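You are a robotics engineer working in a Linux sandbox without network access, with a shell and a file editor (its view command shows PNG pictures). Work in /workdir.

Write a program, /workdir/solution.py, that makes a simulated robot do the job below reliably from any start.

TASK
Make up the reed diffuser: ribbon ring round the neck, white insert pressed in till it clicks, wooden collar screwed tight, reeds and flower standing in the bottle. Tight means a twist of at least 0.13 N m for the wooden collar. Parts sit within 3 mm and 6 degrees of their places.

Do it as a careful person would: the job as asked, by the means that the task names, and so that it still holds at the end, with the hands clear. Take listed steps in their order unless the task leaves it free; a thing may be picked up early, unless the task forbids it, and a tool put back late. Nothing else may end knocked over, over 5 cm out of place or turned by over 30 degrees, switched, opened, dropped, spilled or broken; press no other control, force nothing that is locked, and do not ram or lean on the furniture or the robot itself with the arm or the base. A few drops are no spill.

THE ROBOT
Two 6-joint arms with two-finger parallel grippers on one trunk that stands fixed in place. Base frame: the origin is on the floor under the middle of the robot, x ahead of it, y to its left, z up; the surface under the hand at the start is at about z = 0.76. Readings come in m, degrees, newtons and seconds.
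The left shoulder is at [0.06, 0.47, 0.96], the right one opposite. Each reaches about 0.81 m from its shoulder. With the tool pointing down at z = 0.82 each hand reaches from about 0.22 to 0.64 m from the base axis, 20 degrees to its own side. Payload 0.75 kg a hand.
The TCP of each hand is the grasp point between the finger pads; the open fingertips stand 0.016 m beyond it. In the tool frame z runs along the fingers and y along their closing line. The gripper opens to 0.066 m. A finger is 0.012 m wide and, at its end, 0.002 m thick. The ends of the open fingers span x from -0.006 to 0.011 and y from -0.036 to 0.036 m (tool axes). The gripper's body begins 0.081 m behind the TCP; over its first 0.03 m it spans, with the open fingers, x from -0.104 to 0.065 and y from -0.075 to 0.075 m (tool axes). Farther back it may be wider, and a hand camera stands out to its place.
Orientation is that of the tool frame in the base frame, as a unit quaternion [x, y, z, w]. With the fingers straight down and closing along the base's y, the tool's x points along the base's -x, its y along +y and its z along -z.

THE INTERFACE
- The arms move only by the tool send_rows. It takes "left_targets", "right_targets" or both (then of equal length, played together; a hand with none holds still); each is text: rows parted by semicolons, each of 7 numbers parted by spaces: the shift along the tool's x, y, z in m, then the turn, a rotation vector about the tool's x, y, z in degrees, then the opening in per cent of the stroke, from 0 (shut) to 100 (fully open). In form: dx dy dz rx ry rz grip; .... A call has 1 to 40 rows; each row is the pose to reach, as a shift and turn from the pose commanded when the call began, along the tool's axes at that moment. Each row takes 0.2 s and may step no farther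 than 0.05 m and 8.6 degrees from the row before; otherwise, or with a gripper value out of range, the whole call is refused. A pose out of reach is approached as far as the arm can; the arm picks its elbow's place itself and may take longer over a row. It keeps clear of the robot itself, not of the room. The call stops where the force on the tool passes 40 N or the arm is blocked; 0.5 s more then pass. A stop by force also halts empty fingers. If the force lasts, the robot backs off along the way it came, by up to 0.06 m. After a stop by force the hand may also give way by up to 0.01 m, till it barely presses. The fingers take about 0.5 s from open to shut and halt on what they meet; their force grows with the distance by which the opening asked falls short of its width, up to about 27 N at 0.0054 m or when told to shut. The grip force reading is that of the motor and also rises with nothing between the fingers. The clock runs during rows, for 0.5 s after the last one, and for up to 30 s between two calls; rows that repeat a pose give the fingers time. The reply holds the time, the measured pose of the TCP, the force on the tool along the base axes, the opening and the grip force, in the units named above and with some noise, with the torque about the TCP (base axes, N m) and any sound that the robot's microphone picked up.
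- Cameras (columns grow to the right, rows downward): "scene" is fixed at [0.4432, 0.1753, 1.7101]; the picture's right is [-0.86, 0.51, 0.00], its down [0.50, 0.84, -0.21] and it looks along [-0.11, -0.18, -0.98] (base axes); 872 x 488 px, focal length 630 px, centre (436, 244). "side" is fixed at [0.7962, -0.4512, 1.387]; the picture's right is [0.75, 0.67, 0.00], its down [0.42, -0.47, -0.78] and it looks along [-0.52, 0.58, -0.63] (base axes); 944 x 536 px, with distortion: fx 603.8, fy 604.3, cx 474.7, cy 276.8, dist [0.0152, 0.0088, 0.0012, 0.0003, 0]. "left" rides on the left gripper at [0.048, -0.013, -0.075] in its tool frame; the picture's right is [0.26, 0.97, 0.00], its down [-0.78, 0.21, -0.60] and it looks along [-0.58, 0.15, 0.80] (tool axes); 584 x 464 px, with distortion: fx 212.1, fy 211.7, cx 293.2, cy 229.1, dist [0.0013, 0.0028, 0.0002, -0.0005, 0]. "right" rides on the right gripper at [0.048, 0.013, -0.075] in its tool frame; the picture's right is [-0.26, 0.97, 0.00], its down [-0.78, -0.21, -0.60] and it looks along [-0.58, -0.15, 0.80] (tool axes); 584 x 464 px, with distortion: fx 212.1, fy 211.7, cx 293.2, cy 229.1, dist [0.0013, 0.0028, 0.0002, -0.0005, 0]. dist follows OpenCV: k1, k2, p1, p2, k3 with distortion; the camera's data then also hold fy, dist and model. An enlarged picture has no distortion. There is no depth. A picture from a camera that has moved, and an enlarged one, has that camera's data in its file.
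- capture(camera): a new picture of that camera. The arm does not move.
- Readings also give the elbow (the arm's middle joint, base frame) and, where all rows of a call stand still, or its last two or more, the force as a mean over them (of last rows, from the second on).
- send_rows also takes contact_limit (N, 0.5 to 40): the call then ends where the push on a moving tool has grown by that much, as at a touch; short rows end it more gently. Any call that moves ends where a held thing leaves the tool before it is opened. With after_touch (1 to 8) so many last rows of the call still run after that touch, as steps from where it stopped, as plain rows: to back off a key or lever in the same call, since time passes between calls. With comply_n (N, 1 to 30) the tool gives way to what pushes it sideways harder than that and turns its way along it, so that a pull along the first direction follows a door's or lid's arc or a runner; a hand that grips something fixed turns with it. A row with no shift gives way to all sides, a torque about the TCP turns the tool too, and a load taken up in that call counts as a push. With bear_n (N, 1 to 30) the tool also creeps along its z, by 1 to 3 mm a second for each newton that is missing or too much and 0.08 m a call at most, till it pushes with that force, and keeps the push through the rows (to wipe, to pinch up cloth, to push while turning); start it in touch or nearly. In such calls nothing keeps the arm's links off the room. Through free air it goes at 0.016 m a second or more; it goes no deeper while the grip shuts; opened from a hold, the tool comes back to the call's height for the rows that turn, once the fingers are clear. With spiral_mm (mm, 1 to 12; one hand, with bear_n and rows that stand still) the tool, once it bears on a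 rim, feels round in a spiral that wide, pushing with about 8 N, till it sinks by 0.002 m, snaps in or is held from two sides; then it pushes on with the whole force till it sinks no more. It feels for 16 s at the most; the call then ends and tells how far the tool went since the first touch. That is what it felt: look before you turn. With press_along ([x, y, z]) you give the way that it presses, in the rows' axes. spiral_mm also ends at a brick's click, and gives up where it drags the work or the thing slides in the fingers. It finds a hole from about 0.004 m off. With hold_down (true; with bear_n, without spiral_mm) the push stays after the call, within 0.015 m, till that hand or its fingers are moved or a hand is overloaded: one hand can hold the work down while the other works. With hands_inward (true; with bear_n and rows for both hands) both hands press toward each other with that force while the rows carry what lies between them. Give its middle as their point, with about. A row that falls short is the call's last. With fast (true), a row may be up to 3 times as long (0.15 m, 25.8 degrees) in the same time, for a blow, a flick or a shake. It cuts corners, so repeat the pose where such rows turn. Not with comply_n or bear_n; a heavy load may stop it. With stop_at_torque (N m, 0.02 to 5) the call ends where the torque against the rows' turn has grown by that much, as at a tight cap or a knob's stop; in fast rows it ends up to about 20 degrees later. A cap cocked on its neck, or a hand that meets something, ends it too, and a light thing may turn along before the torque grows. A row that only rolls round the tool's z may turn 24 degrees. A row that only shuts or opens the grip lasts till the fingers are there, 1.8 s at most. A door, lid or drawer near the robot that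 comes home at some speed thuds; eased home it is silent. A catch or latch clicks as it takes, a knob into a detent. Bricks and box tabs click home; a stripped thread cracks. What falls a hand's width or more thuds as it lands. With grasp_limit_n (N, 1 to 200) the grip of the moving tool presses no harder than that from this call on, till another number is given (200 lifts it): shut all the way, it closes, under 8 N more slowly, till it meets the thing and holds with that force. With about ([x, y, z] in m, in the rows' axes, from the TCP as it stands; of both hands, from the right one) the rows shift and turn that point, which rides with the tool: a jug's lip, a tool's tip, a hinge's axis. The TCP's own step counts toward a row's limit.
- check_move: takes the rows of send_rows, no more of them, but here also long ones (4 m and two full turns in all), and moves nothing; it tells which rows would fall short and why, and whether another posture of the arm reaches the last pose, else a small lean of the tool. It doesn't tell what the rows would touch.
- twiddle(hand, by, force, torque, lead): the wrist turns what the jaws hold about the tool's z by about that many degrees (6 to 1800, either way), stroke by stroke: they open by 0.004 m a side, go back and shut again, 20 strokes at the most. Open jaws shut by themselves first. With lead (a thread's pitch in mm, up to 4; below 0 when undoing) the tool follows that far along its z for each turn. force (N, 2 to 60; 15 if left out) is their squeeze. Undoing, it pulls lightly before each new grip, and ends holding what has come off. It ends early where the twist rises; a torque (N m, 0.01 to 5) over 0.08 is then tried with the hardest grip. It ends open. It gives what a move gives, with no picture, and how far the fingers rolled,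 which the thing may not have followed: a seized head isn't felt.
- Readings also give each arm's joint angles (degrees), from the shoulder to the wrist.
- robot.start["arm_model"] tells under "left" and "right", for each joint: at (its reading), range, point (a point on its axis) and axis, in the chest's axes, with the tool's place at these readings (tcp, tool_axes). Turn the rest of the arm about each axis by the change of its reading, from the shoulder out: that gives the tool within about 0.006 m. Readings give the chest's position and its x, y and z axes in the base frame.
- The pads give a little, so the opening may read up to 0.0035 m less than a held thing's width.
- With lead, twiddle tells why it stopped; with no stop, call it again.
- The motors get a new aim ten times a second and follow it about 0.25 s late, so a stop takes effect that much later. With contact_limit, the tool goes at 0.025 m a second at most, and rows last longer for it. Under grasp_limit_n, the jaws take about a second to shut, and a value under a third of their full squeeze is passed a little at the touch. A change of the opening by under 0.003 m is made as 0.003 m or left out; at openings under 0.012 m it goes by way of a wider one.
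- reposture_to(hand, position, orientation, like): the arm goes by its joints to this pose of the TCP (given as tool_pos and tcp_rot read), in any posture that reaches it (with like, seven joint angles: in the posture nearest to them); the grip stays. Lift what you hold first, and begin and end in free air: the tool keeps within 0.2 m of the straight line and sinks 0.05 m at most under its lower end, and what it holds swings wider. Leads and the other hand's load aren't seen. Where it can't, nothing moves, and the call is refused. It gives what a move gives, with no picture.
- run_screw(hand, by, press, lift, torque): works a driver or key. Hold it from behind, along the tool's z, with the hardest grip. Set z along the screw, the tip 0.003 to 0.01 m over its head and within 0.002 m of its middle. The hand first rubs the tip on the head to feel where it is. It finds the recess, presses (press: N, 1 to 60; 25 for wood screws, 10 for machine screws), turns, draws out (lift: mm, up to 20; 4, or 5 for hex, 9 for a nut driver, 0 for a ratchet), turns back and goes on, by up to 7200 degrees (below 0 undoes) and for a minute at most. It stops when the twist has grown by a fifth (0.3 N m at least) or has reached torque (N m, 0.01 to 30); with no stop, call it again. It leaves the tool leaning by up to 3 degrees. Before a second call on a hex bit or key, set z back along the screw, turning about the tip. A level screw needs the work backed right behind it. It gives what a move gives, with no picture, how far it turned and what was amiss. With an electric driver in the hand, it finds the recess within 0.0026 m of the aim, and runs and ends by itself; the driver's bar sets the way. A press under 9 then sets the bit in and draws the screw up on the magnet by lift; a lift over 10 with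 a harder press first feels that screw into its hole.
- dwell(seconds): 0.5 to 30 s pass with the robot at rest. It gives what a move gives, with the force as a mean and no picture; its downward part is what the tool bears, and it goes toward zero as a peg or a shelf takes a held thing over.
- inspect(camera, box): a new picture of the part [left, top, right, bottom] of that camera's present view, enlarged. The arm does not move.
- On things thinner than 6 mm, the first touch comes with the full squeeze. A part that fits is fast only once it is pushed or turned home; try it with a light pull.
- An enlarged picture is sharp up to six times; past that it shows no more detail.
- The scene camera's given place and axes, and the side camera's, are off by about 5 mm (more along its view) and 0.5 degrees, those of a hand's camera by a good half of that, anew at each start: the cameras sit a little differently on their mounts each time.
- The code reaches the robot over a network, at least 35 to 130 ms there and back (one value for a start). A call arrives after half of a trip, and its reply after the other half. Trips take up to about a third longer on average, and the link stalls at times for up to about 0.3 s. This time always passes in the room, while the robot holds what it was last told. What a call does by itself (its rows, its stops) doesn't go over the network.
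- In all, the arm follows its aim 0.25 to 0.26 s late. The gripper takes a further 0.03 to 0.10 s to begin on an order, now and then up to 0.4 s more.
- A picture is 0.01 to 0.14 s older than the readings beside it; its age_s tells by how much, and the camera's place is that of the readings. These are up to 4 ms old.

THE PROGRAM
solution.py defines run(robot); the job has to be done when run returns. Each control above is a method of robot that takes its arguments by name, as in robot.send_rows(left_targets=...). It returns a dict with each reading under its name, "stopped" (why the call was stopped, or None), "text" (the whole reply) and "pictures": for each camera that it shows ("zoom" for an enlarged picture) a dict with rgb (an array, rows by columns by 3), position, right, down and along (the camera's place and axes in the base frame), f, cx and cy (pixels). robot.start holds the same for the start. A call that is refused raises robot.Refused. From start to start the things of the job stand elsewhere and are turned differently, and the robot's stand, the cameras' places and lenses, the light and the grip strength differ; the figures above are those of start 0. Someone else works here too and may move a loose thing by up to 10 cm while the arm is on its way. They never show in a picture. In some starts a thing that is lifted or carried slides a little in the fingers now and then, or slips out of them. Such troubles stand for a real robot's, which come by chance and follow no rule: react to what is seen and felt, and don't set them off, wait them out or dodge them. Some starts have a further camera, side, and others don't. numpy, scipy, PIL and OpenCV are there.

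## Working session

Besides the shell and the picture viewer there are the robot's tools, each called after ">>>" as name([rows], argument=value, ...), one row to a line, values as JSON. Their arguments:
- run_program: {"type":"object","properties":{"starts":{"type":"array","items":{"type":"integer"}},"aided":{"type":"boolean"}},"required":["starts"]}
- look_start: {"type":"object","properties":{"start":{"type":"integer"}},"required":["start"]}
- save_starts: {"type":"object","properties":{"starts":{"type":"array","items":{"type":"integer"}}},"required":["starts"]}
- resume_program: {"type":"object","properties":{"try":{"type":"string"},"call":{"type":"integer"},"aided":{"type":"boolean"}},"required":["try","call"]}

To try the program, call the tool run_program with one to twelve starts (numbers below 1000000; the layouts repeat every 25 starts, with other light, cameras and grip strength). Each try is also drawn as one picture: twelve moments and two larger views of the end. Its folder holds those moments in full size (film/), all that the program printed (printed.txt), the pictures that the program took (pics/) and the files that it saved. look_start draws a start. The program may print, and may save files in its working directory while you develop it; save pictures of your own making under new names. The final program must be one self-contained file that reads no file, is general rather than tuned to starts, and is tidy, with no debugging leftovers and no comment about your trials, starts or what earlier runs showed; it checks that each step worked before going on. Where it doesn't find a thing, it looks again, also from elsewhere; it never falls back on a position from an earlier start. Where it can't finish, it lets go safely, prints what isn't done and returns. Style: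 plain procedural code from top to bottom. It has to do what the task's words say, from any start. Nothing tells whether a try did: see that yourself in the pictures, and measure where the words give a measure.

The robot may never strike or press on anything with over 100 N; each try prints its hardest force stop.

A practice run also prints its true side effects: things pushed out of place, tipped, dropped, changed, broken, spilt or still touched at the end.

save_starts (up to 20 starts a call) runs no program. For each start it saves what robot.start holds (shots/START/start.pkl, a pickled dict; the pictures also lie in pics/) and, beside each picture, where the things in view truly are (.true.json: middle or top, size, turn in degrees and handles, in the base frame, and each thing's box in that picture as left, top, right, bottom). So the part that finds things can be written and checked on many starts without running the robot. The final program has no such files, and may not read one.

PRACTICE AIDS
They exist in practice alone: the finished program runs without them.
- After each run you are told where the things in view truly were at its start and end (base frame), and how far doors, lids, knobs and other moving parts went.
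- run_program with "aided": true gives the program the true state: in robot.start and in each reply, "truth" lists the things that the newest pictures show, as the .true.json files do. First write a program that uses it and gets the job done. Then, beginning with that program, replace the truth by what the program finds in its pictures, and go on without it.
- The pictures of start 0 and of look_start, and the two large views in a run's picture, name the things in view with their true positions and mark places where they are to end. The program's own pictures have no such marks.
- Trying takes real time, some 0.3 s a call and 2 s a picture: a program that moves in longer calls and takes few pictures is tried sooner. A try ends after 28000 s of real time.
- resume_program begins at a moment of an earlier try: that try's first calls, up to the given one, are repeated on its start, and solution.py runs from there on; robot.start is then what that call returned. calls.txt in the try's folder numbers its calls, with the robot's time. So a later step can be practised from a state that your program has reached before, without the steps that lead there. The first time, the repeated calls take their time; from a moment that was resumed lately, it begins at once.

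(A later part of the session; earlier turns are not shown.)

>>> run_program(starts=[84,67,68,75,76,79,82,83,88,89,91], aided=true)

```text
start 84: the program ran to its end; ended at 1109 s after 946 calls; force stops 0; side effects: none; picture: runs/082_start84/film.png
truly, at the start (base frame, m): diffuser bottle middle [0.315, 0.109, 0.819], turned -98.0 degrees; ribbon ring middle [0.247, 0.03, 0.764], turned -141.0 degrees; reed middle [0.335, -0.082, 0.859], turned -71.0 degrees; reed middle [0.36, -0.153, 0.859], turned -71.0 degrees; reed middle [0.385, -0.065, 0.859], turned -71.0 degrees; wood flower middle [0.243, -0.12, 0.772], turned -168.0 degrees; neck insert middle [0.377, 0.06, 0.766], turned -33.0 degrees; wooden collar middle [0.264, 0.185, 0.772], turned -175.0 degrees; reed block middle [0.372, -0.109, 0.777], turned -71.0 degrees; fern gift bow middle [0.603, 0.191, 0.986], turned -88.0 degrees; 35 dollar hang tag middle [0.295, 0.287, 0.76], turned 180.0 degrees; 25 dollar hang tag middle [0.238, 0.287, 0.76], turned 177.0 degrees; 50 dollar hang tag middle [0.352, 0.287, 0.76], turned -177.0 degrees; fern gift bag front handle middle [0.621, 0.195, 1.003], turned -88.0 degrees; fern gift bag back handle middle [0.667, 0.2, 1.009], turned -90.0 degrees; clear cap middle [0.65, 0.159, 0.934], turned -85.0 degrees
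truly, at the end (base frame, m): diffuser bottle middle [0.322, 0.021, 0.819], turned -96.0 degrees; ribbon ring middle [0.322, 0.024, 0.856], turned -179.0 degrees; reed middle [0.32, 0.025, 0.867], turned -40.0 degrees; reed middle [0.325, 0.022, 0.866], turned 126.0 degrees; reed middle [0.325, 0.018, 0.866], turned -89.0 degrees; wood flower middle [0.323, 0.023, 0.889], turned -139.0 degrees; neck insert middle [0.322, 0.021, 0.874], turned 123.0 degrees; wooden collar middle [0.322, 0.021, 0.875], turned 159.0 degrees; 50 dollar hang tag middle [0.352, 0.287, 0.76], turned -177.0 degrees; 35 dollar hang tag middle [0.295, 0.287, 0.76], turned 180.0 degrees; tape backing middle [0.524, -0.436, 0.76], its own corners [[0.56, -0.416, 0.76], [0.486, -0.42, 0.76], [0.488, -0.456, 0.76], [0.563, -0.452, 0.76]], 100% lying open; 25 dollar hang tag middle [0.238, 0.287, 0.76], turned 177.0 degrees; fern gift bow middle [0.603, 0.191, 0.986], turned -88.0 degrees; fern gift bag front handle middle [0.621, 0.195, 1.003], turned -88.0 degrees
Trouble: the hand can't hold the ring over the bottle.
Trouble: the insert doesn't go into the bore.
end 1109.0 946

start 67: the program ran to its end; ended at 922 s after 731 calls; force stops 0; side effects: none; picture: runs/082_start67/film.png
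truly, at the start (base frame, m): diffuser bottle middle [0.27, 0.05, 0.819], turned 137.0 degrees; ribbon ring middle [0.471, 0.111, 0.764], turned -15.0 degrees; reed middle [0.365, -0.04, 0.859], turned -104.0 degrees; reed middle [0.348, -0.113, 0.859], turned -104.0 degrees; reed middle [0.416, -0.052, 0.859], turned -104.0 degrees; wood flower middle [0.399, -0.288, 0.772], turned 70.0 degrees; neck insert middle [0.394, 0.038, 0.766], turned 73.0 degrees; wooden collar middle [0.447, 0.042, 0.772], turned -177.0 degrees; reed block middle [0.382, -0.082, 0.777], turned -104.0 degrees; 25 dollar hang tag middle [0.288, 0.237, 0.76], turned 177.0 degrees; 35 dollar hang tag middle [0.345, 0.237, 0.76], turned 180.0 degrees; 50 dollar hang tag middle [0.402, 0.237, 0.76], turned -177.0 degrees; fern gift bow middle [0.653, 0.141, 0.986], turned -88.0 degrees; fern gift bag front handle middle [0.671, 0.145, 1.003], turned -88.0 degrees; fern gift bag back handle middle [0.717, 0.15, 1.009], turned -90.0 degrees; bottle cap middle [0.694, 0.184, 0.914], turned -83.0 degrees
truly, at the end (base frame, m): diffuser bottle middle [0.269, 0.049, 0.819], turned 136.0 degrees; ribbon ring middle [0.27, 0.046, 0.856], turned 25.0 degrees; reed middle [0.268, 0.052, 0.866], turned -108.0 degrees; reed middle [0.272, 0.05, 0.866], turned 151.0 degrees; reed middle [0.265, 0.048, 0.867], turned 132.0 degrees; wood flower middle [0.275, 0.046, 0.888], turned -173.0 degrees; neck insert middle [0.269, 0.049, 0.874], turned 160.0 degrees; wooden collar middle [0.269, 0.049, 0.875], turned -176.0 degrees; tape backing middle [0.574, -0.486, 0.76], its own corners [[0.61, -0.466, 0.76], [0.536, -0.47, 0.76], [0.538, -0.506, 0.76], [0.613, -0.502, 0.76]], 100% lying open; 35 dollar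 hang tag middle [0.345, 0.237, 0.76], turned 180.0 degrees; 25 dollar hang tag middle [0.288, 0.237, 0.76], turned 177.0 degrees; 50 dollar hang tag middle [0.402, 0.237, 0.76], turned -177.0 degrees
Trouble: the reed has slipped in the fingers.
end 921.6 731

start 68: the program ran to its end; ended at 1162 s after 926 calls; force stops 0; side effects: none; picture: runs/082_start68/film.png
truly, at the start (base frame, m): diffuser bottle middle [0.542, -0.044, 0.819], turned -102.0 degrees; ribbon ring middle [0.462, 0.237, 0.764], turned 162.0 degrees; reed middle [0.349, 0.054, 0.859], turned -93.0 degrees; reed middle [0.345, -0.021, 0.859], turned -93.0 degrees; reed middle [0.4, 0.051, 0.859], turned -93.0 degrees; wood flower middle [0.547, 0.148, 0.772], turned 167.0 degrees; neck insert middle [0.343, -0.093, 0.766], turned 38.0 degrees; wooden collar middle [0.458, 0.151, 0.772], turned 27.0 degrees; reed block middle [0.372, 0.015, 0.777], turned -93.0 degrees; 25 dollar hang tag middle [0.338, 0.387, 0.76], turned 177.0 degrees; 35 dollar hang tag middle [0.395, 0.387, 0.76], turned 180.0 degrees; fern gift bow middle [0.703, 0.291, 0.986], turned -88.0 degrees; 50 dollar hang tag middle [0.452, 0.387, 0.76], turned -177.0 degrees; tape backing middle [0.624, -0.336, 0.76], its own corners [[0.66, -0.316, 0.76], [0.586, -0.32, 0.76], [0.588, -0.356, 0.76], [0.663, -0.352, 0.76]], 100% lying open; fern gift bag front handle middle [0.721, 0.295, 1.003], turned -88.0 degrees
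truly, at the end (base frame, m): diffuser bottle middle [0.523, -0.121, 0.819], turned -100.0 degrees; ribbon ring middle [0.525, -0.118, 0.856], turned 144.0 degrees; reed middle [0.524, -0.119, 0.865], turned 16.0 degrees; reed middle [0.525, -0.125, 0.866], turned 126.0 degrees; reed middle [0.52, -0.124, 0.866], turned -32.0 degrees; wood flower middle [0.517, -0.122, 0.888], turned -66.0 degrees; neck insert middle [0.523, -0.121, 0.874], turned 110.0 degrees; wooden collar middle [0.523, -0.121, 0.875], turned 5.0 degrees; 25 dollar hang tag middle [0.338, 0.387, 0.76], turned 177.0 degrees; 35 dollar hang tag middle [0.395, 0.387, 0.76], turned 180.0 degrees; 50 dollar hang tag middle [0.452, 0.387, 0.76], turned -177.0 degrees; fern gift bow middle [0.703, 0.291, 0.986], turned -88.0 degrees
end 1162.1 926

start 75: the program ran to its end; ended at 1024 s after 770 calls; force stops 0; side effects: none; picture: runs/082_start75/film.png
truly, at the start (base frame, m): diffuser bottle middle [0.439, 0.083, 0.819], turned -46.0 degrees; ribbon ring middle [0.516, -0.139, 0.764], turned -17.0 degrees; reed middle [0.389, -0.047, 0.859], turned -90.0 degrees; reed middle [0.389, -0.123, 0.859], turned -90.0 degrees; reed middle [0.441, -0.047, 0.859], turned -90.0 degrees; wood flower middle [0.302, -0.114, 0.765], turned 39.0 degrees; neck insert middle [0.497, 0.21, 0.766], turned -7.0 degrees; wooden collar middle [0.338, 0.009, 0.772], turned 29.0 degrees; reed block middle [0.415, -0.085, 0.777], turned -90.0 degrees; 35 dollar hang tag middle [0.395, 0.287, 0.76], turned 180.0 degrees; 50 dollar hang tag middle [0.452, 0.287, 0.76], turned -177.0 degrees; 25 dollar hang tag middle [0.338, 0.287, 0.76], turned 177.0 degrees; fern gift bow middle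 [0.703, 0.191, 0.986], turned -88.0 degrees; fern gift bag front handle middle [0.721, 0.195, 1.003], turned -88.0 degrees; fern gift bag back handle middle [0.767, 0.2, 1.009], turned -90.0 degrees; bottle cap middle [0.744, 0.234, 0.914], turned -83.0 degrees
truly, at the end (base frame, m): diffuser bottle middle [0.436, 0.084, 0.819], turned -51.0 degrees; ribbon ring middle [0.438, 0.081, 0.856], turned 44.0 degrees; reed middle [0.44, 0.08, 0.866], turned -162.0 degrees; reed middle [0.44, 0.085, 0.866], turned 134.0 degrees; reed middle [0.437, 0.087, 0.866], turned 176.0 degrees; wood flower middle [0.432, 0.088, 0.889], turned -178.0 degrees; neck insert middle [0.436, 0.084, 0.874], turned -30.0 degrees; wooden collar middle [0.436, 0.084, 0.875], turned -103.0 degrees; 25 dollar hang tag middle [0.338, 0.287, 0.76], turned 177.0 degrees; 35 dollar hang tag middle [0.395, 0.287, 0.76], turned 180.0 degrees; 50 dollar hang tag middle [0.452, 0.287, 0.76], turned -177.0 degrees
end 1023.6 770

start 76: the program ran to its end; ended at 923 s after 734 calls; force stops 0; side effects: none; picture: runs/082_start76/film.png
truly, at the start (base frame, m): diffuser bottle middle [0.372, -0.045, 0.819], turned 15.0 degrees; ribbon ring middle [0.529, -0.132, 0.764], turned 61.0 degrees; reed middle [0.447, 0.021, 0.859], turned -94.0 degrees; reed middle [0.442, -0.054, 0.859], turned -94.0 degrees; reed middle [0.499, 0.017, 0.859], turned -94.0 degrees; wood flower middle [0.514, 0.122, 0.771], turned 81.0 degrees; neck insert middle [0.408, -0.12, 0.766], turned 84.0 degrees; wooden collar middle [0.395, 0.261, 0.772], turned 155.0 degrees; reed block middle [0.471, -0.018, 0.777], turned -94.0 degrees; 25 dollar hang tag middle [0.384, 0.31, 0.76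], turned 174.0 degrees; 35 dollar hang tag middle [0.445, 0.337, 0.76], turned 180.0 degrees; 50 dollar hang tag middle [0.502, 0.337, 0.76], turned -177.0 degrees
truly, at the end (base frame, m): diffuser bottle middle [0.369, -0.046, 0.819], turned 10.0 degrees; ribbon ring middle [0.371, -0.042, 0.856], turned 136.0 degrees; reed middle [0.373, -0.045, 0.866], turned -180.0 degrees; reed middle [0.37, -0.042, 0.866], turned -74.0 degrees; reed middle [0.368, -0.046, 0.866], turned -85.0 degrees; wood flower middle [0.367, -0.043, 0.889], turned 170.0 degrees; neck insert middle [0.369, -0.046, 0.874], turned 34.0 degrees; wooden collar middle [0.369, -0.046, 0.875], turned 126.0 degrees; 25 dollar hang tag middle [0.384, 0.309, 0.76], turned 174.0 degrees; 35 dollar hang tag middle [0.445, 0.337, 0.76], turned 180.0 degrees; 50 dollar hang tag middle [0.502, 0.337, 0.76], turned -177.0 degrees
Trouble: the flower isn't where it was.
end 922.6 734

start 79: the program ran to its end; ended at 983 s after 824 calls; force stops 0; side effects: none; picture: runs/082_start79/film.png
truly, at the start (base frame, m): diffuser bottle middle [0.489, 0.086, 0.819], turned -109.0 degrees; ribbon ring middle [0.327, 0.234, 0.764], turned 123.0 degrees; reed middle [0.443, -0.045, 0.859], turned -70.0 degrees; reed middle [0.468, -0.116, 0.859], turned -70.0 degrees; reed middle [0.492, -0.028, 0.859], turned -70.0 degrees; wood flower middle [0.346, 0.141, 0.771], turned -101.0 degrees; neck insert middle [0.348, -0.01, 0.766], turned -133.0 degrees; wooden collar middle [0.359, -0.124, 0.772], turned 9.0 degrees; reed block middle [0.48, -0.072, 0.777], turned -70.0 degrees; 35 dollar hang tag middle [0.345, 0.337, 0.76], turned 180.0 degrees; 25 dollar hang tag middle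 [0.288, 0.337, 0.76], turned 177.0 degrees; 50 dollar hang tag middle [0.402, 0.337, 0.76], turned -177.0 degrees; fern gift bow middle [0.653, 0.241, 0.986], turned -88.0 degrees; fern gift bag front handle middle [0.671, 0.245, 1.003], turned -88.0 degrees; clear cap middle [0.7, 0.209, 0.934], turned -85.0 degrees; packed bath pouf middle [0.646, 0.267, 0.815], turned -86.0 degrees
truly, at the end (base frame, m): diffuser bottle middle [0.487, 0.084, 0.819], turned -111.0 degrees; ribbon ring middle [0.488, 0.086, 0.856], turned 158.0 degrees; reed middle [0.488, 0.087, 0.866], turned 2.0 degrees; reed middle [0.491, 0.083, 0.866], turned 145.0 degrees; reed middle [0.489, 0.079, 0.866], turned -106.0 degrees; wood flower middle [0.487, 0.086, 0.889], turned 122.0 degrees; neck insert middle [0.487, 0.084, 0.874], turned -117.0 degrees; wooden collar middle [0.487, 0.084, 0.875], turned -13.0 degrees; 35 dollar hang tag middle [0.345, 0.337, 0.76], turned 180.0 degrees; 25 dollar hang tag middle [0.288, 0.337, 0.76], turned 177.0 degrees; 50 dollar hang tag middle [0.402, 0.337, 0.76], turned -177.0 degrees; fern gift bow middle [0.653, 0.241, 0.986], turned -88.0 degrees; tape backing middle [0.574, -0.386, 0.76], its own corners [[0.61, -0.366, 0.76], [0.536, -0.37, 0.76], [0.538, -0.406, 0.76], [0.613, -0.402, 0.76]], 100% lying open; fern gift bag front handle middle [0.671, 0.245, 1.003], turned -88.0 degrees
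end 982.5 824

start 82: the program ran to its end; ended at 1072 s after 827 calls; force stops 0; side effects: none; picture: runs/082_start82/film.png
truly, at the start (base frame, m): diffuser bottle middle [0.44, -0.081, 0.819], turned -111.0 degrees; ribbon ring middle [0.294, 0.225, 0.765], turned 154.0 degrees; reed middle [0.285, -0.007, 0.859], turned -103.0 degrees; reed middle [0.268, -0.08, 0.859], turned -103.0 degrees; reed middle [0.336, -0.019, 0.859], turned -103.0 degrees; wood flower middle [0.51, -0.207, 0.771], turned -88.0 degrees; neck insert middle [0.274, 0.059, 0.766], turned 124.0 degrees; wooden collar middle [0.381, 0.054, 0.772], turned 3.0 degrees; reed block middle [0.302, -0.05, 0.777], turned -103.0 degrees; fern gift bow middle [0.603, 0.191, 0.986], turned -88.0 degrees; fern gift bag front handle middle [0.621, 0.195, 1.003], turned -88.0 degrees; 50 dollar hang tag middle [0.353, 0.287, 0.76], turned -177.0 degrees; 35 dollar hang tag middle [0.295, 0.287, 0.76], turned 180.0 degrees; clear cap middle [0.65, 0.159, 0.934], turned -86.0 degrees; 25 dollar hang tag middle [0.238, 0.287, 0.76], turned 177.0 degrees; fern gift bag back handle middle [0.667, 0.2, 1.009], turned -90.0 degrees
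truly, at the end (base frame, m): diffuser bottle middle [0.441, -0.083, 0.819], turned -106.0 degrees; ribbon ring middle [0.439, -0.086, 0.856], turned -39.0 degrees; reed middle [0.443, -0.088, 0.867], turned -5.0 degrees; reed middle [0.437, -0.085, 0.866], turned -56.0 degrees; reed middle [0.446, -0.083, 0.867], turned -28.0 degrees; wood flower middle [0.437, -0.08, 0.889], turned 67.0 degrees; neck insert middle [0.441, -0.083, 0.874], turned -100.0 degrees; wooden collar middle [0.441, -0.083, 0.875], turned -137.0 degrees; tape backing middle [0.524, -0.436, 0.76], its own corners [[0.56, -0.416, 0.76], [0.486, -0.42, 0.76], [0.488, -0.456, 0.76], [0.563, -0.452, 0.76]], 100% lying open; 50 dollar hang tag middle [0.353, 0.287, 0.76], turned -177.0 degrees; 35 dollar hang tag middle [0.295, 0.287, 0.76], turned 180.0 degrees; 25 dollar hang tag middle [0.238, 0.287, 0.76], turned 177.0 degrees; fern gift bow middle [0.603, 0.191, 0.986], turned -88.0 degrees; fern gift bag front handle middle [0.621, 0.195, 1.003], turned -88.0 degrees
Trouble: the insert isn't where it was.
end 1072.1 827

start 83: the program ran to its end; ended at 855 s after 733 calls; force stops 0; side effects: none; picture: runs/082_start83/film.png
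truly, at the start (base frame, m): diffuser bottle middle [0.285, 0.021, 0.819], turned -60.0 degrees; ribbon ring middle [0.331, 0.162, 0.764], turned 166.0 degrees; reed middle [0.297, -0.051, 0.859], turned -90.0 degrees; reed middle [0.298, -0.127, 0.859], turned -90.0 degrees; reed middle [0.349, -0.051, 0.859], turned -90.0 degrees; wood flower middle [0.298, -0.178, 0.772], turned -135.0 degrees; neck insert middle [0.429, -0.13, 0.766], turned 127.0 degrees; wooden collar middle [0.425, 0.057, 0.772], turned -139.0 degrees; fern gift bow middle [0.603, 0.191, 0.986], turned -88.0 degrees; reed block middle [0.323, -0.089, 0.777], turned -90.0 degrees; fern gift bag front handle middle [0.621, 0.195, 1.003], turned -88.0 degrees; clear cap middle [0.65, 0.159, 0.934], turned -86.0 degrees; fern gift bag back handle middle [0.667, 0.2, 1.009], turned -90.0 degrees; 50 dollar hang tag middle [0.353, 0.287, 0.76], turned -177.0 degrees; 35 dollar hang tag middle [0.295, 0.287, 0.76], turned 180.0 degrees; bottle cap middle [0.644, 0.233, 0.914], turned -83.0 degrees
truly, at the end (base frame, m): diffuser bottle middle [0.288, 0.025, 0.819], turned -81.0 degrees; ribbon ring middle [0.286, 0.026, 0.856], turned -151.0 degrees; reed middle [0.291, 0.028, 0.867], turned -112.0 degrees; reed middle [0.292, 0.023, 0.867], turned -93.0 degrees; reed middle [0.286, 0.029, 0.867], turned -58.0 degrees; wood flower middle [0.288, 0.024, 0.889], turned 174.0 degrees; neck insert middle [0.288, 0.025, 0.874], turned 121.0 degrees; wooden collar middle [0.288, 0.025, 0.875], turned -168.0 degrees; 50 dollar hang tag middle [0.353, 0.287, 0.76], turned -177.0 degrees; 35 dollar hang tag middle [0.295, 0.287, 0.76], turned 180.0 degrees; tape backing middle [0.524, -0.436,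 0.76], its own corners [[0.56, -0.416, 0.76], [0.486, -0.42, 0.76], [0.488, -0.456, 0.76], [0.563, -0.452, 0.76]], 100% lying open; 25 dollar hang tag middle [0.238, 0.287, 0.76], turned 177.0 degrees; fern gift bow middle [0.603, 0.191, 0.986], turned -88.0 degrees; fern gift bag front handle middle [0.621, 0.195, 1.003], turned -88.0 degrees
end 854.7 733

start 88: the program ran to its end; ended at 944 s after 749 calls; force stops 0; side effects: none; picture: runs/082_start88/film.png
truly, at the start (base frame, m): diffuser bottle middle [0.358, 0.054, 0.819], turned -58.0 degrees; ribbon ring middle [0.392, -0.039, 0.764], turned -72.0 degrees; reed middle [0.301, -0.107, 0.859], turned -92.0 degrees; reed middle [0.299, -0.182, 0.859], turned -92.0 degrees; reed middle [0.353, -0.109, 0.859], turned -92.0 degrees; wood flower middle [0.226, -0.176, 0.771], turned 12.0 degrees; neck insert middle [0.41, -0.108, 0.766], turned -151.0 degrees; wooden collar middle [0.256, 0.082, 0.772], turned -116.0 degrees; fern gift bow middle [0.603, 0.141, 0.986], turned -88.0 degrees; fern gift bag front handle middle [0.621, 0.145, 1.003], turned -88.0 degrees; reed block middle [0.326, -0.146, 0.777], turned -92.0 degrees; 50 dollar hang tag middle [0.353, 0.237, 0.76], turned -177.0 degrees; fern gift bag back handle middle [0.667, 0.15, 1.009], turned -90.0 degrees; 35 dollar hang tag middle [0.295, 0.237, 0.76], turned 180.0 degrees; bottle cap middle [0.644, 0.183, 0.914], turned -83.0 degrees; 25 dollar hang tag middle [0.238, 0.237, 0.76], turned 177.0 degrees
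truly, at the end (base frame, m): diffuser bottle middle [0.357, 0.055, 0.819], turned -59.0 degrees; ribbon ring middle [0.355, 0.053, 0.856], turned -33.0 degrees; reed middle [0.359, 0.05, 0.866], turned -157.0 degrees; reed middle [0.358, 0.059, 0.867], turned -134.0 degrees; reed middle [0.361, 0.055, 0.866], turned -123.0 degrees; wood flower middle [0.359, 0.055, 0.888], turned -130.0 degrees; neck insert middle [0.357, 0.055, 0.874], turned 135.0 degrees; wooden collar middle [0.357, 0.055, 0.875], turned -22.0 degrees; tape backing middle [0.524, -0.486, 0.76], its own corners [[0.56, -0.466, 0.76], [0.486, -0.47, 0.76], [0.488, -0.506, 0.76], [0.563, -0.502, 0.76]], 100% lying open; 50 dollar hang tag middle [0.353, 0.237, 0.76], turned -177.0 degrees; 35 dollar hang tag middle [0.295, 0.237, 0.76], turned 180.0 degrees; 25 dollar hang tag middle [0.238, 0.237, 0.76], turned 177.0 degrees
end 944.3 749

start 89: the program ran to its end; ended at 1258 s after 963 calls; force stops 0; side effects: none; picture: runs/082_start89/film.png
truly, at the start (base frame, m): diffuser bottle middle [0.464, 0.028, 0.819], turned -179.0 degrees; ribbon ring middle [0.473, 0.099, 0.764], turned -121.0 degrees; reed middle [0.36, -0.126, 0.859], turned -93.0 degrees; reed middle [0.356, -0.201, 0.859], turned -93.0 degrees; reed middle [0.412, -0.129, 0.859], turned -93.0 degrees; wood flower middle [0.332, -0.033, 0.771], turned -42.0 degrees; neck insert middle [0.402, 0.109, 0.766], turned 106.0 degrees; wooden collar middle [0.488, -0.085, 0.772], turned 90.0 degrees; reed block middle [0.384, -0.165, 0.777], turned -93.0 degrees; 25 dollar hang tag middle [0.288, 0.237, 0.76], turned 177.0 degrees; 35 dollar hang tag middle [0.345, 0.237, 0.76], turned 180.0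 degrees; 50 dollar hang tag middle [0.402, 0.237, 0.76], turned -177.0 degrees; fern gift bow middle [0.653, 0.141, 0.986], turned -88.0 degrees; fern gift bag front handle middle [0.671, 0.145, 1.003], turned -88.0 degrees; fern gift bag back handle middle [0.717, 0.15, 1.009], turned -90.0 degrees; clear cap middle [0.7, 0.109, 0.934], turned -85.0 degrees
truly, at the end (base frame, m): diffuser bottle middle [0.412, -0.023, 0.819], turned 163.0 degrees; ribbon ring middle [0.41, -0.022, 0.856], turned -130.0 degrees; reed middle [0.414, -0.027, 0.866], turned -111.0 degrees; reed middle [0.414, -0.021, 0.865], turned -121.0 degrees; reed middle [0.41, -0.024, 0.866], turned -106.0 degrees; wood flower middle [0.332, -0.033, 0.771], turned -42.0 degrees; neck insert middle [0.412, -0.023, 0.874], turned 110.0 degrees; wooden collar middle [0.412, -0.023, 0.875], turned -58.0 degrees; 35 dollar hang tag middle [0.345, 0.237, 0.76], turned 180.0 degrees; tape backing middle [0.574, -0.486, 0.76], its own corners [[0.61, -0.466, 0.76], [0.536, -0.47, 0.76], [0.538, -0.506, 0.76], [0.613, -0.502, 0.76]], 100% lying open; 25 dollar hang tag middle [0.288, 0.237, 0.76], turned 177.0 degrees; 50 dollar hang tag middle [0.402, 0.237, 0.76], turned -177.0 degrees
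Trouble: the hand missed the reed.
Trouble: the hand missed the reed.
Trouble: the reed has slipped in the fingers.
Trouble: the reed has slipped in the fingers.
Trouble: the reed has slipped in the fingers.
Trouble: the hand missed the reed.
Trouble: the hand missed the reed.
Trouble: the hand missed the reed.
Trouble: the hand missed the reed.
Trouble: the reed has slipped in the fingers.
FAILED the reeds
end 1258.3 963

start 91: the program ran to its end; ended at 1084 s after 859 calls; force stops 0; side effects: none; picture: runs/082_start91/film.png
truly, at the start (base frame, m): diffuser bottle middle [0.321, 0.096, 0.819], turned -15.0 degrees; ribbon ring middle [0.317, 0.227, 0.764], turned 169.0 degrees; reed middle [0.369, 0.013, 0.859], turned -101.0 degrees; reed middle [0.355, -0.06, 0.859], turned -101.0 degrees; reed middle [0.42, 0.003, 0.859], turned -101.0 degrees; wood flower middle [0.446, 0.123, 0.771], turned -153.0 degrees; neck insert middle [0.474, -0.073, 0.766], turned 73.0 degrees; wooden collar middle [0.499, 0.125, 0.772], turned -143.0 degrees; fern gift bow middle [0.703, 0.291, 0.986], turned -88.0 degrees; 35 dollar hang tag middle [0.395, 0.387, 0.76], turned 180.0 degrees; 50 dollar hang tag middle [0.452, 0.387, 0.76], turned -177.0 degrees; 25 dollar hang tag middle [0.338, 0.387, 0.76], turned 177.0 degrees; reed block middle [0.387, -0.028, 0.777], turned -101.0 degrees; fern gift bag front handle middle [0.721, 0.295, 1.003], turned -88.0 degrees; fern gift bag back handle middle [0.767, 0.3, 1.009], turned -90.0 degrees; clear cap middle [0.75, 0.259, 0.934], turned -85.0 degrees
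truly, at the end (base frame, m): diffuser bottle middle [0.326, 0.143, 0.819], turned -2.0 degrees; ribbon ring middle [0.323, 0.146, 0.856], turned -131.0 degrees; reed middle [0.329, 0.139, 0.866], turned -148.0 degrees; reed middle [0.327, 0.146, 0.866], turned -34.0 degrees; reed middle [0.331, 0.143, 0.866], turned 8.0 degrees; wood flower middle [0.322, 0.137, 0.888], turned 104.0 degrees; neck insert middle [0.326, 0.143, 0.874], turned -160.0 degrees; wooden collar middle [0.326, 0.143, 0.875], turned 176.0 degrees; 25 dollar hang tag middle [0.338, 0.387, 0.76], turned 177.0 degrees; 35 dollar hang tag middle [0.395, 0.387, 0.76], turned 180.0 degrees; 50 dollar hang tag middle [0.452, 0.387, 0.76], turned -177.0 degrees; fern gift bow middle [0.703, 0.291, 0.986], turned -88.0 degrees
Trouble: the reed has slipped in the fingers.
Trouble: the reed has slipped in the fingers.
end 1084.0 859
```

```bash
cd /workdir; awk '/STEP the reeds/,0' runs/082_start89/out.txt | cut -c1-190 | head -150; cut -c1-250 v/ps_b.txt | grep -E "FAILED|CRASH|\[" ; wc -l v/ps_b.txt
```

```text
 509.0 c426 STEP the reeds
 509.0 c426 take 1 right [ 18.  36.  85.  54. 109.  46.] 70 1.85 0.178
 510.7 c427    travel right 0 2 [ 18.  25.  85.  54. 109.  46.] [0.221 0.053]
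 514.0 c429    block 1.0 146 [ 1.5  3.5 -0.9]
 514.0 c429    seen 1 [1.6 3.1 0. ]
 515.2 c430    line_up [4.3 5.7 0. ] [ 0.2  0.5 -0.1]
 517.0 c431    line_up [-3.2 -2.   0. ] [-0.3 -0.3 -0.2]
 518.4 c432    line_up [ 0.7 -0.6  0. ] [-0.5 -1.9 -0.8]
 520.0 c433    line_up [0.4 1.  0. ] [-0.1  0.  -0.4]
 523.1 c436    at stick True [ 0.9 -1.8  0.1]
 525.6 c437    opening 0.0014
 526.6 c438    advance [-0.2 -0.2 -2.9] [-0.2  0.2  0.1]
 527.6 c439    advance [-0.6 -0.2 -4.7] [-0.1  0.5  0. ]
 528.6 c440    advance [-0.6  0.5 -3.5] [-0.2  0.7 -0.2]
 529.7 c441    advance [-0.2  0.2  1.1] [-0.2  0.1 -0.2]
 530.7 c442    advance [-0.1  0.1 -0.9] [-0.1 -0.1 -0.2]
 531.7 c443    advance [-0.1 -0.4  0.4] [ 0.  -0.2  0.2]
 532.8 c444    advance [ 0.1 -0.4  0.9] [ 0.1 -0.2  0.3]
 532.8 c445    block 1.0 101 [-2.  -3.6  3. ]
 532.8 c445    TRUE block [ 0.384 -0.165  0.76 ] yaw -93.0 tilt 0
 534.5 c446 entry reed right [32. 39. 56. 69. 84. 91.] 1.85
 535.3 c447    travel right 8 4 [32. 27. 56. 69. 84. 91.] [0.062 0.097]
 540.4 c448    vantages 449 [1.52 1.59] 0.91 [[-0.05, 0.2, 0.23], [-0.18, 0.03, 0.13]]
 540.4 c448    travel left 0 2 [ 66.  13.  77. -11.  58.  70.] [0.22 0.07]
 544.5 c450    watch 1.0 [1.4 1.6 2.1] 0.84
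 544.5 c450    travel left 0 2 [31. 12. 64. 27. 89. 46.] [0.071 0.137]
 546.6 c452    watch 0.91 [2.  1.1 0.7] 0.89
 546.6 c452    stick [[0.5, 2.4, 0.2], [2.6, -0.3, 0.2]]
 546.6 c452    line_up [ 0.8 -2.2 -0. ] [-0.9 -0.7 -0. ]
 548.0 c453    line_up [ 0.2 -0.8 -0. ] [-0.6 -0.7  0. ]
 550.5 c456    feel [204.4  -6.9  -8.5] 1.5
 551.5 c457    feel [193.6  -5.8  -7.7] 2.6
 552.5 c458    feel [180.   -7.3  -6.9] -0.8
 553.5 c459    feel [169.2  -6.2  -7.1] 2.1
 554.4 c460    feel [157.5  -5.9  -6.9] 1.7
 555.4 c461    feel [144.9  -6.5  -6.5] 0.5
 555.4 c462    watch 0.88 [1.7 1.  0.7] 0.89
 555.4 c462    travel left 0 2 [ 66.  13.  77. -11.  58.  70.] [0.142 0.097]
 557.6 c464    watch 0.91 [0.7 1.7 2.2] 0.89
 557.6 c464    stick [[-0.8, 0.1, 0.0], [-0.4, -0.5, 0.0]]
 557.6 c464    miss [-0. -0.  0.]
 558.8 c465    feel [141.7  -7.5  -7.3] 0.0
 559.8 c466    feel [139.   -7.2  -7.4] 0.5
 560.8 c467    feel [136.1  -7.1  -7.3] 1.0
 561.7 c468    feel [132.8  -7.4  -7.2] 0.7
 562.7 c469    feel [131.3  -5.9  -7.3] 1.7
 563.7 c470    feel [126.8  -7.4  -7.3] 0.5
 564.7 c471    feel [126.3  -4.9  -7.3] 2.9
 565.6 c472    feel [121.2  -7.   -7.3] 1.4
 566.6 c473    feel [118.8  -6.4  -7.3] 2.1
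 567.6 c474    feel [117.1  -5.1  -7.2] 3.2
 568.5 c475    feel [111.8  -7.4  -7.2] 1.3
 569.5 c476    feel [108.7  -7.5  -7.3] -0.5
 570.5 c477    feel [105.6  -7.6  -7.3] -0.3
 571.5 c478    feel [102.6  -7.6  -7.4] 0.6
 572.5 c479    feel [99.7 -7.5 -7.4] -0.9
 572.5 c480    watch 0.86 [1.1 1.9 2.1] 0.92
 572.5 c480    travel left 0 2 [31. 12. 64. 27. 89. 46.] [0.104 0.166]
 574.6 c482    watch 0.83 [1.9 1.6 1.7] 0.85
 574.6 c482    stick [[-0.1, -0.2, 0.0], [0.1, 0.0, -0.0]]
 574.6 c482    through [-1.8 -1.2 -0.1]
 575.8 c483    feel [94.7 -7.5 -7.5] 0.1
 576.8 c484    feel [90.2 -7.1 -7.5] 0.2
 577.8 c485    feel [84.3 -7.9 -7.5] 0.6
 578.7 c486    feel [80.4 -6.8 -7.5] 0.9
 579.7 c487    feel [74.4 -7.8 -7.5] -0.4
 580.7 c488    feel [68.3 -8.9 -7.5] -0.7
 581.7 c489    feel [64.9 -7.3 -7.5] 0.8
 582.6 c490    feel [59.  -8.3 -7.5] 0.1
 583.6 c491    feel [54.3 -7.9 -7.5] 0.1
 584.6 c492    feel [49.3 -7.9 -7.6] 0.8
 585.6 c493    feel [45.  -7.3 -7.8] 1.6
 586.6 c494    feel [38.5 -8.7 -7.6] 1.0
 588.0 c495    righted [ 0.4 -0.8  2.9  1.8 -0.7]
 589.4 c496    righted [-0.1 -0.5  0.6  0.4 -0.5]
 589.4 c497    in bottle [0.412, -0.023, 0.819] 0 [([2.0, 0.0, 69.0], 7), ([-80.0, -10.0, -48.0], 86)]
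 592.4 c500    free bottle [0.412, -0.023, 0.819] 0 [([2.0, 0.0, 46.0], 11), ([-80.0, -10.0, -48.0], 86)]
 592.4 c500    travel left 0 2 [ -8. -29. 108.   3.  82. -11.] [0.189 0.22 ]
 595.3 c501 take 2 right [ 23.  47.  64.  63. 105.  61.] 70 1.85 0.178
 596.5 c502    travel right 0 2 [ 23.  39.  64.  63. 105.  61.] [0.064 0.05 ]
 598.1 c504    block 0.98 144 [-0.9  0.4 -1.4]
 598.1 c504    seen 2 [-0.5  0.2  0. ]
 599.3 c505    line_up [ 1.  -0.3  0. ] [0.1 0.2 0.1]
 602.8 c508    at stick True [ 0.6 -2.3 -0.4]
 604.8 c509    opening 0.001
 605.8 c510    advance [-0.1 -0.1 -3.1] [-0.1  0.2  0.1]
 606.7 c511    advance [-0.1 -0.3 -4.6] [-0.3  0.6  0.1]
 607.7 c512    advance [ 0.3  0.1 -6.5] [-0.5  0.7 -0.3]
 609.2 c513    advance [ 0.   0.7 -0.8] [ 0.1  0.3 -0.3]
 610.2 c514    advance [-0.6 -0.1 -0.4] [0.  0.4 0.1]
 611.1 c515    advance [-0.3 -0.2  0.1] [0.2 0.  0.1]
 612.1 c516    advance [ 0.6 -0.   1. ] [ 0.1 -0.1  0.2]
 612.1 c517    block 1.0 117 [-1.4 -3.8  2.9]
 612.1 c517    TRUE block [ 0.384 -0.165  0.76 ] yaw -93.0 tilt 0
 613.9 c518 entry reed right [32. 38. 56. 69. 84. 91.] 1.85
 614.7 c519    travel right 1 3 [32. 27. 56. 69. 84. 91.] [0.056 0.03 ]
 617.7 c520    vantages 457 [1.63 1.52] 0.99 [[-0.2, -0.06, 0.11], [-0.06, 0.13, 0.19]]
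 617.7 c520    travel left 0 2 [41. 16. 63. 17. 75. 40.] [0.22  0.064]
 621.7 c522    watch 0.9 [1.6 1.5 1. ] 0.89
 621.7 c522    travel left 10 4 [ 77.  33.  49. -35.  80.  97.] [0.065 0.081]
 626.3 c524    watch 0.81 [2.  1.6 2.1] 0.79
 626.3 c524    stick [[0.2, -0.3, -0.0], [3.2, -1.5, 0.2]]
 626.3 c524    line_up [ 0.8  1.3 -0. ] [-0. -1. -0.]
 627.9 c525    line_up [ 1.5 -1.  -0. ] [-0.3 -1.4  0.2]
 629.1 c526    line_up [-0.5 -1.2 -0. ] [-0.4 -1.1  0.6]
 630.3 c527    line_up [-0.5  1.2 -0. ] [ 0.  -0.8  0.2]
 631.5 c528    line_up [-0.9  0.1 -0. ] [-0.4 -0.9  0.6]
 634.0 c531    feel [201.9  -8.1  -8.7] -0.9
 635.0 c532    feel [189.2  -8.7  -8.4] -1.9
 636.0 c533    feel [176.8  -9.1  -8.7] -3.0
 637.0 c534    feel [163.9 -10.1  -8.7] -3.8
 637.9 c535    feel [153.5  -8.4  -8.7] -0.8
 638.9 c536    feel [142.1  -7.8  -8.7] -1.1
 638.9 c537    watch 0.89 [-1.   0.8  4.3] 0.76
 638.9 c537    travel left 1 3 [41. 16. 63. 17. 75. 40.] [0.079 0.063]
 642.0 c539    watch 0.86 [1.6 1.  1.3] 0.9
 642.0 c539    stick [[-0.6, 1.2, 0.0], [-0.0, -1.1, 0.0]]
 642.0 c539    miss [-0.8 -0.3  0. ]
 643.2 c540    feel [139.7  -7.3  -7.8] -2.1
 644.2 c541    feel [136.7  -7.3  -7.6] -1.9
 645.1 c542    feel [133.9  -7.1  -7.3] -0.1
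 646.1 c543    feel [130.8  -7.2  -7.3] -1.8
 647.1 c544    feel [127.3  -7.7  -7.3] -0.5
 648.1 c545    feel [124.7  -7.3  -7.3] 0.5
 649.0 c546    feel [122.8  -6.2  -7.3] 0.1
 650.1 c547    feel [118.   -8.   -7.3] -1.6
 651.1 c548    feel [115.1  -7.9  -7.3] 0.0
 652.1 c549    feel [112.7  -7.4  -7.3] 0.0
 653.1 c550    feel [110.   -7.   -7.3] 0.4
 654.0 c551    feel [107.3  -6.7  -7.3] -0.3
 655.0 c552    feel [104.8  -6.2  -7.3] 1.0
 656.0 c553    feel [103.4  -4.6  -7.3] 3.5
 657.0 c554    feel [98.7 -6.3 -7.3] 0.9
 657.0 c555    watch 0.87 [1.3 1.9 2. ] 0.9
 657.0 c555    travel left 0 2 [ 77.  33.  49. -35.  80.  97.] [0.094 0.078]
 659.5 c557    watch 0.85 [0.6 1.3 2.8] 0.69
 659.5 c557    stick [[2.4, -2.1, -0.2], [-0.3, 0.4, 0.0]]
 659.5 c557    through [-0.6 -5.3 -0.2]
 660.7 c558    feel [93.7 -6.4 -6.6] 0.8
 661.6 c559    feel [88.8 -6.3 -6.5] 1.1
 662.6 c560    feel [83.6 -6.5 -6.4] 0.2
 663.6 c561    feel [77.9 -7.2 -6.4] 0.5
 664.7 c562    feel [72.1 -8.  -6.5] -0.5
 665.7 c563    feel [67.5 -7.6 -6.5] 0.4
 666.7 c564    feel [64.3 -5.8 -6.6] 1.3
 667.7 c565    feel [57.9 -7.2 -6.5] 1.2
 668.7 c566    feel [53.  -7.1 -6.6] 0.3
 669.6 c567    feel [47.  -8.1 -6.8] -0.6
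 670.6 c568    feel [44.4 -5.7 -7.1] 1.9
 671.6 c569    feel [40.  -5.1 -7.1] 2.1
60 v/ps_b.txt
```

```bash
cd /workdir && awk '/STEP the reeds/,0' runs/082_start89/out.txt | grep -vE " (feel|advance|line_up|travel|watch|righted|vantages|nudged|miss) " | cut -c1-200 | sed -n 28,110p; grep -n "def search" -B60 -A75 src/p5_map.py | sed -n 1,170p
```

```text
 674.4 c572    in bottle [0.412, -0.023, 0.819] 0 [([3.0, 1.0, 47.0], 8), ([1.0, 1.0, 74.0], 8), ([-80.0, -10.0, -48.0], 86)]
 677.4 c575    free bottle [0.412, -0.023, 0.819] 0 [([3.0, 1.0, 47.0], 8), ([-1.0, 3.0, 47.0], 11), ([-80.0, -10.0, -48.0], 86)]
 681.5 c576 take 3 right [ 26.  42.  73.  60. 106.  55.] 70 1.85 0.178
 684.4 c579    block 1.0 127 [-0.6 -0.6 -1.5]
 684.4 c579    seen 3 [-0.4 -0.6  0. ]
 691.5 c585    at stick True [-0.4  0.1 -0.4]
 693.8 c586    opening 0.0014
 700.6 c594    block 1.0 54 [-1.  -3.1  2.6]
 708.1 c597    block 0.97 130 [ 1.1 -2.3 -2.6]
 708.1 c597    TRUE block [ 0.384 -0.165  0.76 ] yaw -93.0 tilt 0
 709.8 c598 entry reed right [32. 38. 57. 69. 84. 91.] 1.85
 730.1 c605    stick [[0.2, -0.4, -0.0], [2.7, -2.0, 0.2]]
 744.4 c618    stick [[1.3, -0.2, -0.1], [0.1, 0.1, -0.0]]
 767.6 c639    stick [[-2.8, 5.0, 0.0], [1.5, -0.5, -0.1]]
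 767.6 c639    through [-5.4  3.6 -0.2]
 782.4 c654    in bottle [0.412, -0.023, 0.819] 0 [([1.0, -2.0, 69.0], 8), ([2.0, 1.0, 46.0], 12), ([-5.0, 1.0, 47.0], 8), ([-80.0, -10.0, -48.0], 86)]
 785.4 c657    free bottle [0.412, -0.023, 0.819] 0 [([2.0, -4.0, 47.0], 9), ([2.0, 2.0, 46.0], 12), ([-2.0, -1.0, 47.0], 9), ([-80.0, -10.0, -48.0], 86)]
 792.7 c661    survey block [ 0.3907 -0.1638  0.76  ] [1]
 792.7 c661 take 1 right [ 18.  36.  85.  54. 109.  46.] 70 1.85 0.178
 799.0 c664    block 1.0 154 [ 1.4  3.6 -0.8]
 799.0 c664    seen 1 [1.5 3.3 0. ]
 809.2 c672    at stick True [ 0.5  0.5 -0.1]
 811.2 c673    opening 0.0
 811.2 c673 TROUBLE the hand missed the reed
 811.2 c674    TRUE ring [ 0.4123 -0.0239  0.8515] yaw -130.0 tilt 0
 811.2 c674    TRUE insert [ 0.412  -0.023   0.8675] yaw 110.0 tilt 0
 811.2 c674    TRUE collar [ 0.412 -0.023  0.863] yaw -58.0 tilt 0
 811.2 c674    TRUE bottle [ 0.412 -0.023  0.76 ] yaw 163.0 tilt 0
 811.2 c674    TRUE flower [0.332, -0.033, 0.771] yaw -42.0 tilt 86
 811.2 c674    TRUE reeds [([0.414, -0.027, 0.866], 9), ([0.414, -0.021, 0.865], 12), ([0.41, -0.024, 0.866], 9)]
 811.2 c674 MARK t1
 820.9 c683    survey bottle [ 0.4176 -0.0201  0.76  ] 
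 820.9 c684    survey block [ 0.3906 -0.1638  0.76  ] [1]
 820.9 c685    survey flower [0.416  0.052  0.7622] 
 820.9 c685 take 1 right [ 68.  26. 104. -65.  93. -49.] 70 1.85 0.178
 831.1 c688    block 1.0 154 [ 0.2  0.5 -2.3]
 831.1 c688    seen 1 [-0.4  0.2  0. ]
 839.3 c695    at stick True [-0.2 -0.2 -0.7]
 841.1 c696    opening 0.0
 841.1 c696 TROUBLE the hand missed the reed
 841.1 c697    TRUE ring [ 0.4123 -0.0239  0.8515] yaw -130.0 tilt 0
 841.1 c697    TRUE insert [ 0.412  -0.023   0.8675] yaw 110.0 tilt 0
 841.1 c697    TRUE collar [ 0.412 -0.023  0.863] yaw -58.0 tilt 0
 841.1 c697    TRUE bottle [ 0.412 -0.023  0.76 ] yaw 163.0 tilt 0
 841.1 c697    TRUE flower [0.332, -0.033, 0.771] yaw -42.0 tilt 86
 841.1 c697    TRUE reeds [([0.414, -0.027, 0.866], 9), ([0.414, -0.021, 0.865], 12), ([0.41, -0.024, 0.866], 9)]
 841.1 c697 MARK t2
 852.3 c706    survey bottle [ 0.4173 -0.0209  0.76  ] 
 852.3 c707    survey block [ 0.3906 -0.1638  0.76  ] [1]
 852.3 c708    survey flower [0.416  0.052  0.7622] 
 852.3 c708 take 1 right [ 66.  33.  91. -58. 104. -50.] 70 1.85 0.178
 863.0 c711    block 1.0 154 [ 0.1  1.  -2.3]
 863.0 c711    seen 1 [-0.4  0.8  0. ]
 872.6 c719    at stick True [-0.   1.7 -0.2]
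 874.4 c720    opening 0.0007
 881.1 c728    block 1.0 100 [ 0.4 -1.   2.8]
 881.1 c728    TRUE block [ 0.385 -0.165  0.76 ] yaw -94.0 tilt 0
 882.9 c729 entry reed right [32. 32. 68. 72. 74. 88.] 1.85
 903.2 c735 TROUBLE the reed has slipped in the fingers
 903.2 c736    TRUE ring [ 0.4123 -0.0239  0.8515] yaw -130.0 tilt 0
 903.2 c736    TRUE insert [ 0.412  -0.023   0.8675] yaw 110.0 tilt 0
 903.2 c736    TRUE collar [ 0.412 -0.023  0.863] yaw -58.0 tilt 0
 903.2 c736    TRUE bottle [ 0.412 -0.023  0.76 ] yaw 163.0 tilt 0
 903.2 c736    TRUE flower [0.332, -0.033, 0.771] yaw -42.0 tilt 86
 903.2 c736    TRUE reeds [([0.414, -0.027, 0.866], 9), ([0.414, -0.021, 0.865], 12), ([0.41, -0.024, 0.866], 9)]
 903.2 c736 MARK t3
 915.2 c742    survey bottle [ 0.4173 -0.0209  0.76  ] 
 915.2 c743    survey block [ 0.3906 -0.1638  0.76  ] [1]
 915.2 c744    survey flower [0.4174 0.0535 0.762 ] 
 915.2 c744 entry reed right [32. 32. 68. 72. 74. 88.] 1.85
 934.3 c749 TROUBLE the reed has slipped in the fingers
 934.3 c750    TRUE ring [ 0.4123 -0.0239  0.8515] yaw -130.0 tilt 0
 934.3 c750    TRUE insert [ 0.412  -0.023   0.8675] yaw 110.0 tilt 0
 934.3 c750    TRUE collar [ 0.412 -0.023  0.863] yaw -58.0 tilt 0
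 934.3 c750    TRUE bottle [ 0.412 -0.023  0.76 ] yaw 163.0 tilt 0
 934.3 c750    TRUE flower [0.332, -0.033, 0.771] yaw -42.0 tilt 86
 934.3 c750    TRUE reeds [([0.414, -0.027, 0.866], 9), ([0.414, -0.021, 0.865], 12), ([0.41, -0.024, 0.866], 9)]
 934.3 c750 MARK t4
 946.3 c756    survey bottle [ 0.4173 -0.0209  0.76  ] 
 946.3 c757    survey block [ 0.3906 -0.1638  0.76  ] [1]
 946.3 c758    survey flower [0.4161 0.052  0.7622] 
 946.3 c758 entry reed right [32. 32. 68. 72. 74. 88.] 1.85
 964.0 c763 TROUBLE the reed has slipped in the fingers
252-        known = cell.things.pop(name, None)
253-        found = locate_stick(cell, arm, view, name) if name in BARE else find_round_or_block(cell, arm, view, name)
254-        for part in ("collar", "ring"):
255-            if name == "bottle" and not found and part in cell.fitted:
256-                found = find_round_or_block(cell, arm, view, part, TABLE + SEAT[part])
257-                found = found and Record(name=name, place=found.place - SEAT[part] * Z, axes=np.eye(3))
258-        if found:
259-            set_thing(cell, known if name in STACK and known and norm(found.place - known.place) < 0.003 else found)
260-        else:
261-            missing.append(name)
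262-        dbg("   survey", name, found and found.place, found and getattr(found, "full", ""))  #DBG
263-    return missing
264-
265-
266-def viewpoints(cell, arm, targets, count):
267-    """Postures high over the table, as unlike each other as can be, from which a hand's camera sees the targets."""
268-    random, tries = cell.random, 1500
269-    place = np.c_[random.uniform(0.2, 0.48, tries), targets[:, 1].mean() + random.uniform(-0.3, 0.3, tries),
270-                  random.uniform(1.0, 1.14, tries)]
271-    over = random.random(tries) < 0.4
272-    axes = tool_axes(heading(place - arm.shoulder) + random.uniform(-45, 45, tries),
273-                     np.where(over, random.uniform(25, 85, tries), random.uniform(0, 40, tries)),
274-                     180 * over + random.uniform(-80, 80, tries))
275-    joints = joints_for(arm, place, axes)
276-    joints = joints[(range_left(joints) > 4) & (np.abs(joints[:, 3]) < 90)][:400]
277-    hand = hand_beads(arm.opening, arm.load)
278-    centres, _ = arm_beads(arm, joints, hand)
279-    joints = joints[(clearance(arm, joints, hand, obstacles(cell, arm)) > 0.055) & (centres[..., 0].max(axis=1) < 0.56)]
280-    seen = []
281-    for pose in zip(*links(arm, joints)[2:]):
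282-        view = lens(cell, arm, pose)
283-        free = ~behind(view.eye, targets, placed(finger_beads(arm.opening) + [0, 0, 0, 0.008], *pose))
284-        seen.append(np.sum(free & in_view(view, project(view, targets), 50) & (ray(view, project(view, targets))[:, 2] < -0.55)))
285-    joints = joints[np.array(seen) >= min(np.percentile(seen, 70), 3)]
286-    scale = np.array([2, 2, 2, 1, 1.5, 0.6])
287-    chosen = [joints[np.argmin(norm((joints - arm.joints) * scale))]]
288-    while len(chosen) < count:
289-        chosen.append(joints[np.argmax(norm((joints[:, None] - np.array(chosen)) * scale).min(axis=1))])
290-    return sorted(chosen, key=lambda posture: posture[5])
291-
292-
293-def calibrate_arm(cell, arm):
294-    """Look at the mapped parts from several postures and learn where this arm and its camera truly are."""
295-    names, views = [name for name in LANDMARKS if name in cell.things], []
296-    for joints in viewpoints(cell, arm, np.array([cell.things[name].place for name in names]), 7):
297-        travel(cell, arm, joints, margin=0.05)
298-        view = look(cell, arm)
299-        views.append(view)
300-        sight_fingers(arm, views)
301-        note_bag(cell, view)
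302-        for name in names:
303-            thing = cell.things[name]
304-            if in_view(view, project(view, thing.place), 15):
305-                found = locate(cell, view, name, thing.place, 0.06, lean=3.0)
306-                if found:
307-                    add_sighting(cell, view, found, thing)
308-        calibrate(cell)
309-    park(cell, arm)
310-
311-
312:def search(cell, names):
313-    """Map things afresh: from the scene camera, and what that doesn't find from the hands' cameras. Gives the lost ones."""
314-    for arm in cell.arms:
315-        park(cell, arm)
316-    missing = survey(cell, names)
317-    for arm in [arm for arm in cell.arms if arm.load is None]:
318-        targets = np.array([[x, y * np.sign(arm.shoulder[1]), TABLE] for x in (0.3, 0.5) for y in (0, 0.25)])
319-        for joints in viewpoints(cell, arm, targets, 3) if missing else ():
320-            if missing:
321-                travel(cell, arm, joints, margin=0.05)
322-                missing = survey(cell, missing, arm)
323-        park(cell, arm)
324-    return missing
325-
326-
327-def make_cell(robot):
328-    grid = table_grid((0.45, -0.45), (0.85, 0.45))[::6, ::6] + 0.99 * Z
329-    return Record(robot=robot, cameras=robot.start["pictures"], arms=[make_arm(robot.start, side) for side in ("left", "right")],
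330-                  random=np.random.default_rng(0), things={}, fitted=[], sightings=[], scene_errors=np.zeros(6),
331-                  variety=0.0, calibrated=False, clicked=False, screwed=0, reeds=0, lean=0 * Z,
332-                  cloth=None, bag_grid=grid, bag_votes=np.zeros((2,) + grid.shape[:2]))
333-
334-
335-def get_ready(cell):
336-    """Clear the scene camera's view, calibrate both arms and map the table."""
337-    for arm in cell.arms:
338-        slide(cell, arm, max(1.12 - arm.read_place[2], 0) * Z, 0.03)
339-        travel(cell, arm, rest_posture(arm))
340-    view = look(cell)
341-    note_bag(cell, view)
342-    cell.cloth = cv2.blur(level_masks(view, table_grid(), TABLE).cloth, (9, 9))
343-    survey(cell, LANDMARKS + ("block",))
344-    for arm in cell.arms:
345-        calibrate_arm(cell, arm)
346-    cell.calibrated = True
347-    missing = search(cell, ("bottle", "ring", "insert", "collar", "block", "flower"))
348-    if "bottle" in missing:
349-        raise RuntimeError("the bottle isn't to be seen")
350-    cell.reeds = sum(thing.name == "reed" for thing in cell.things.values())
```

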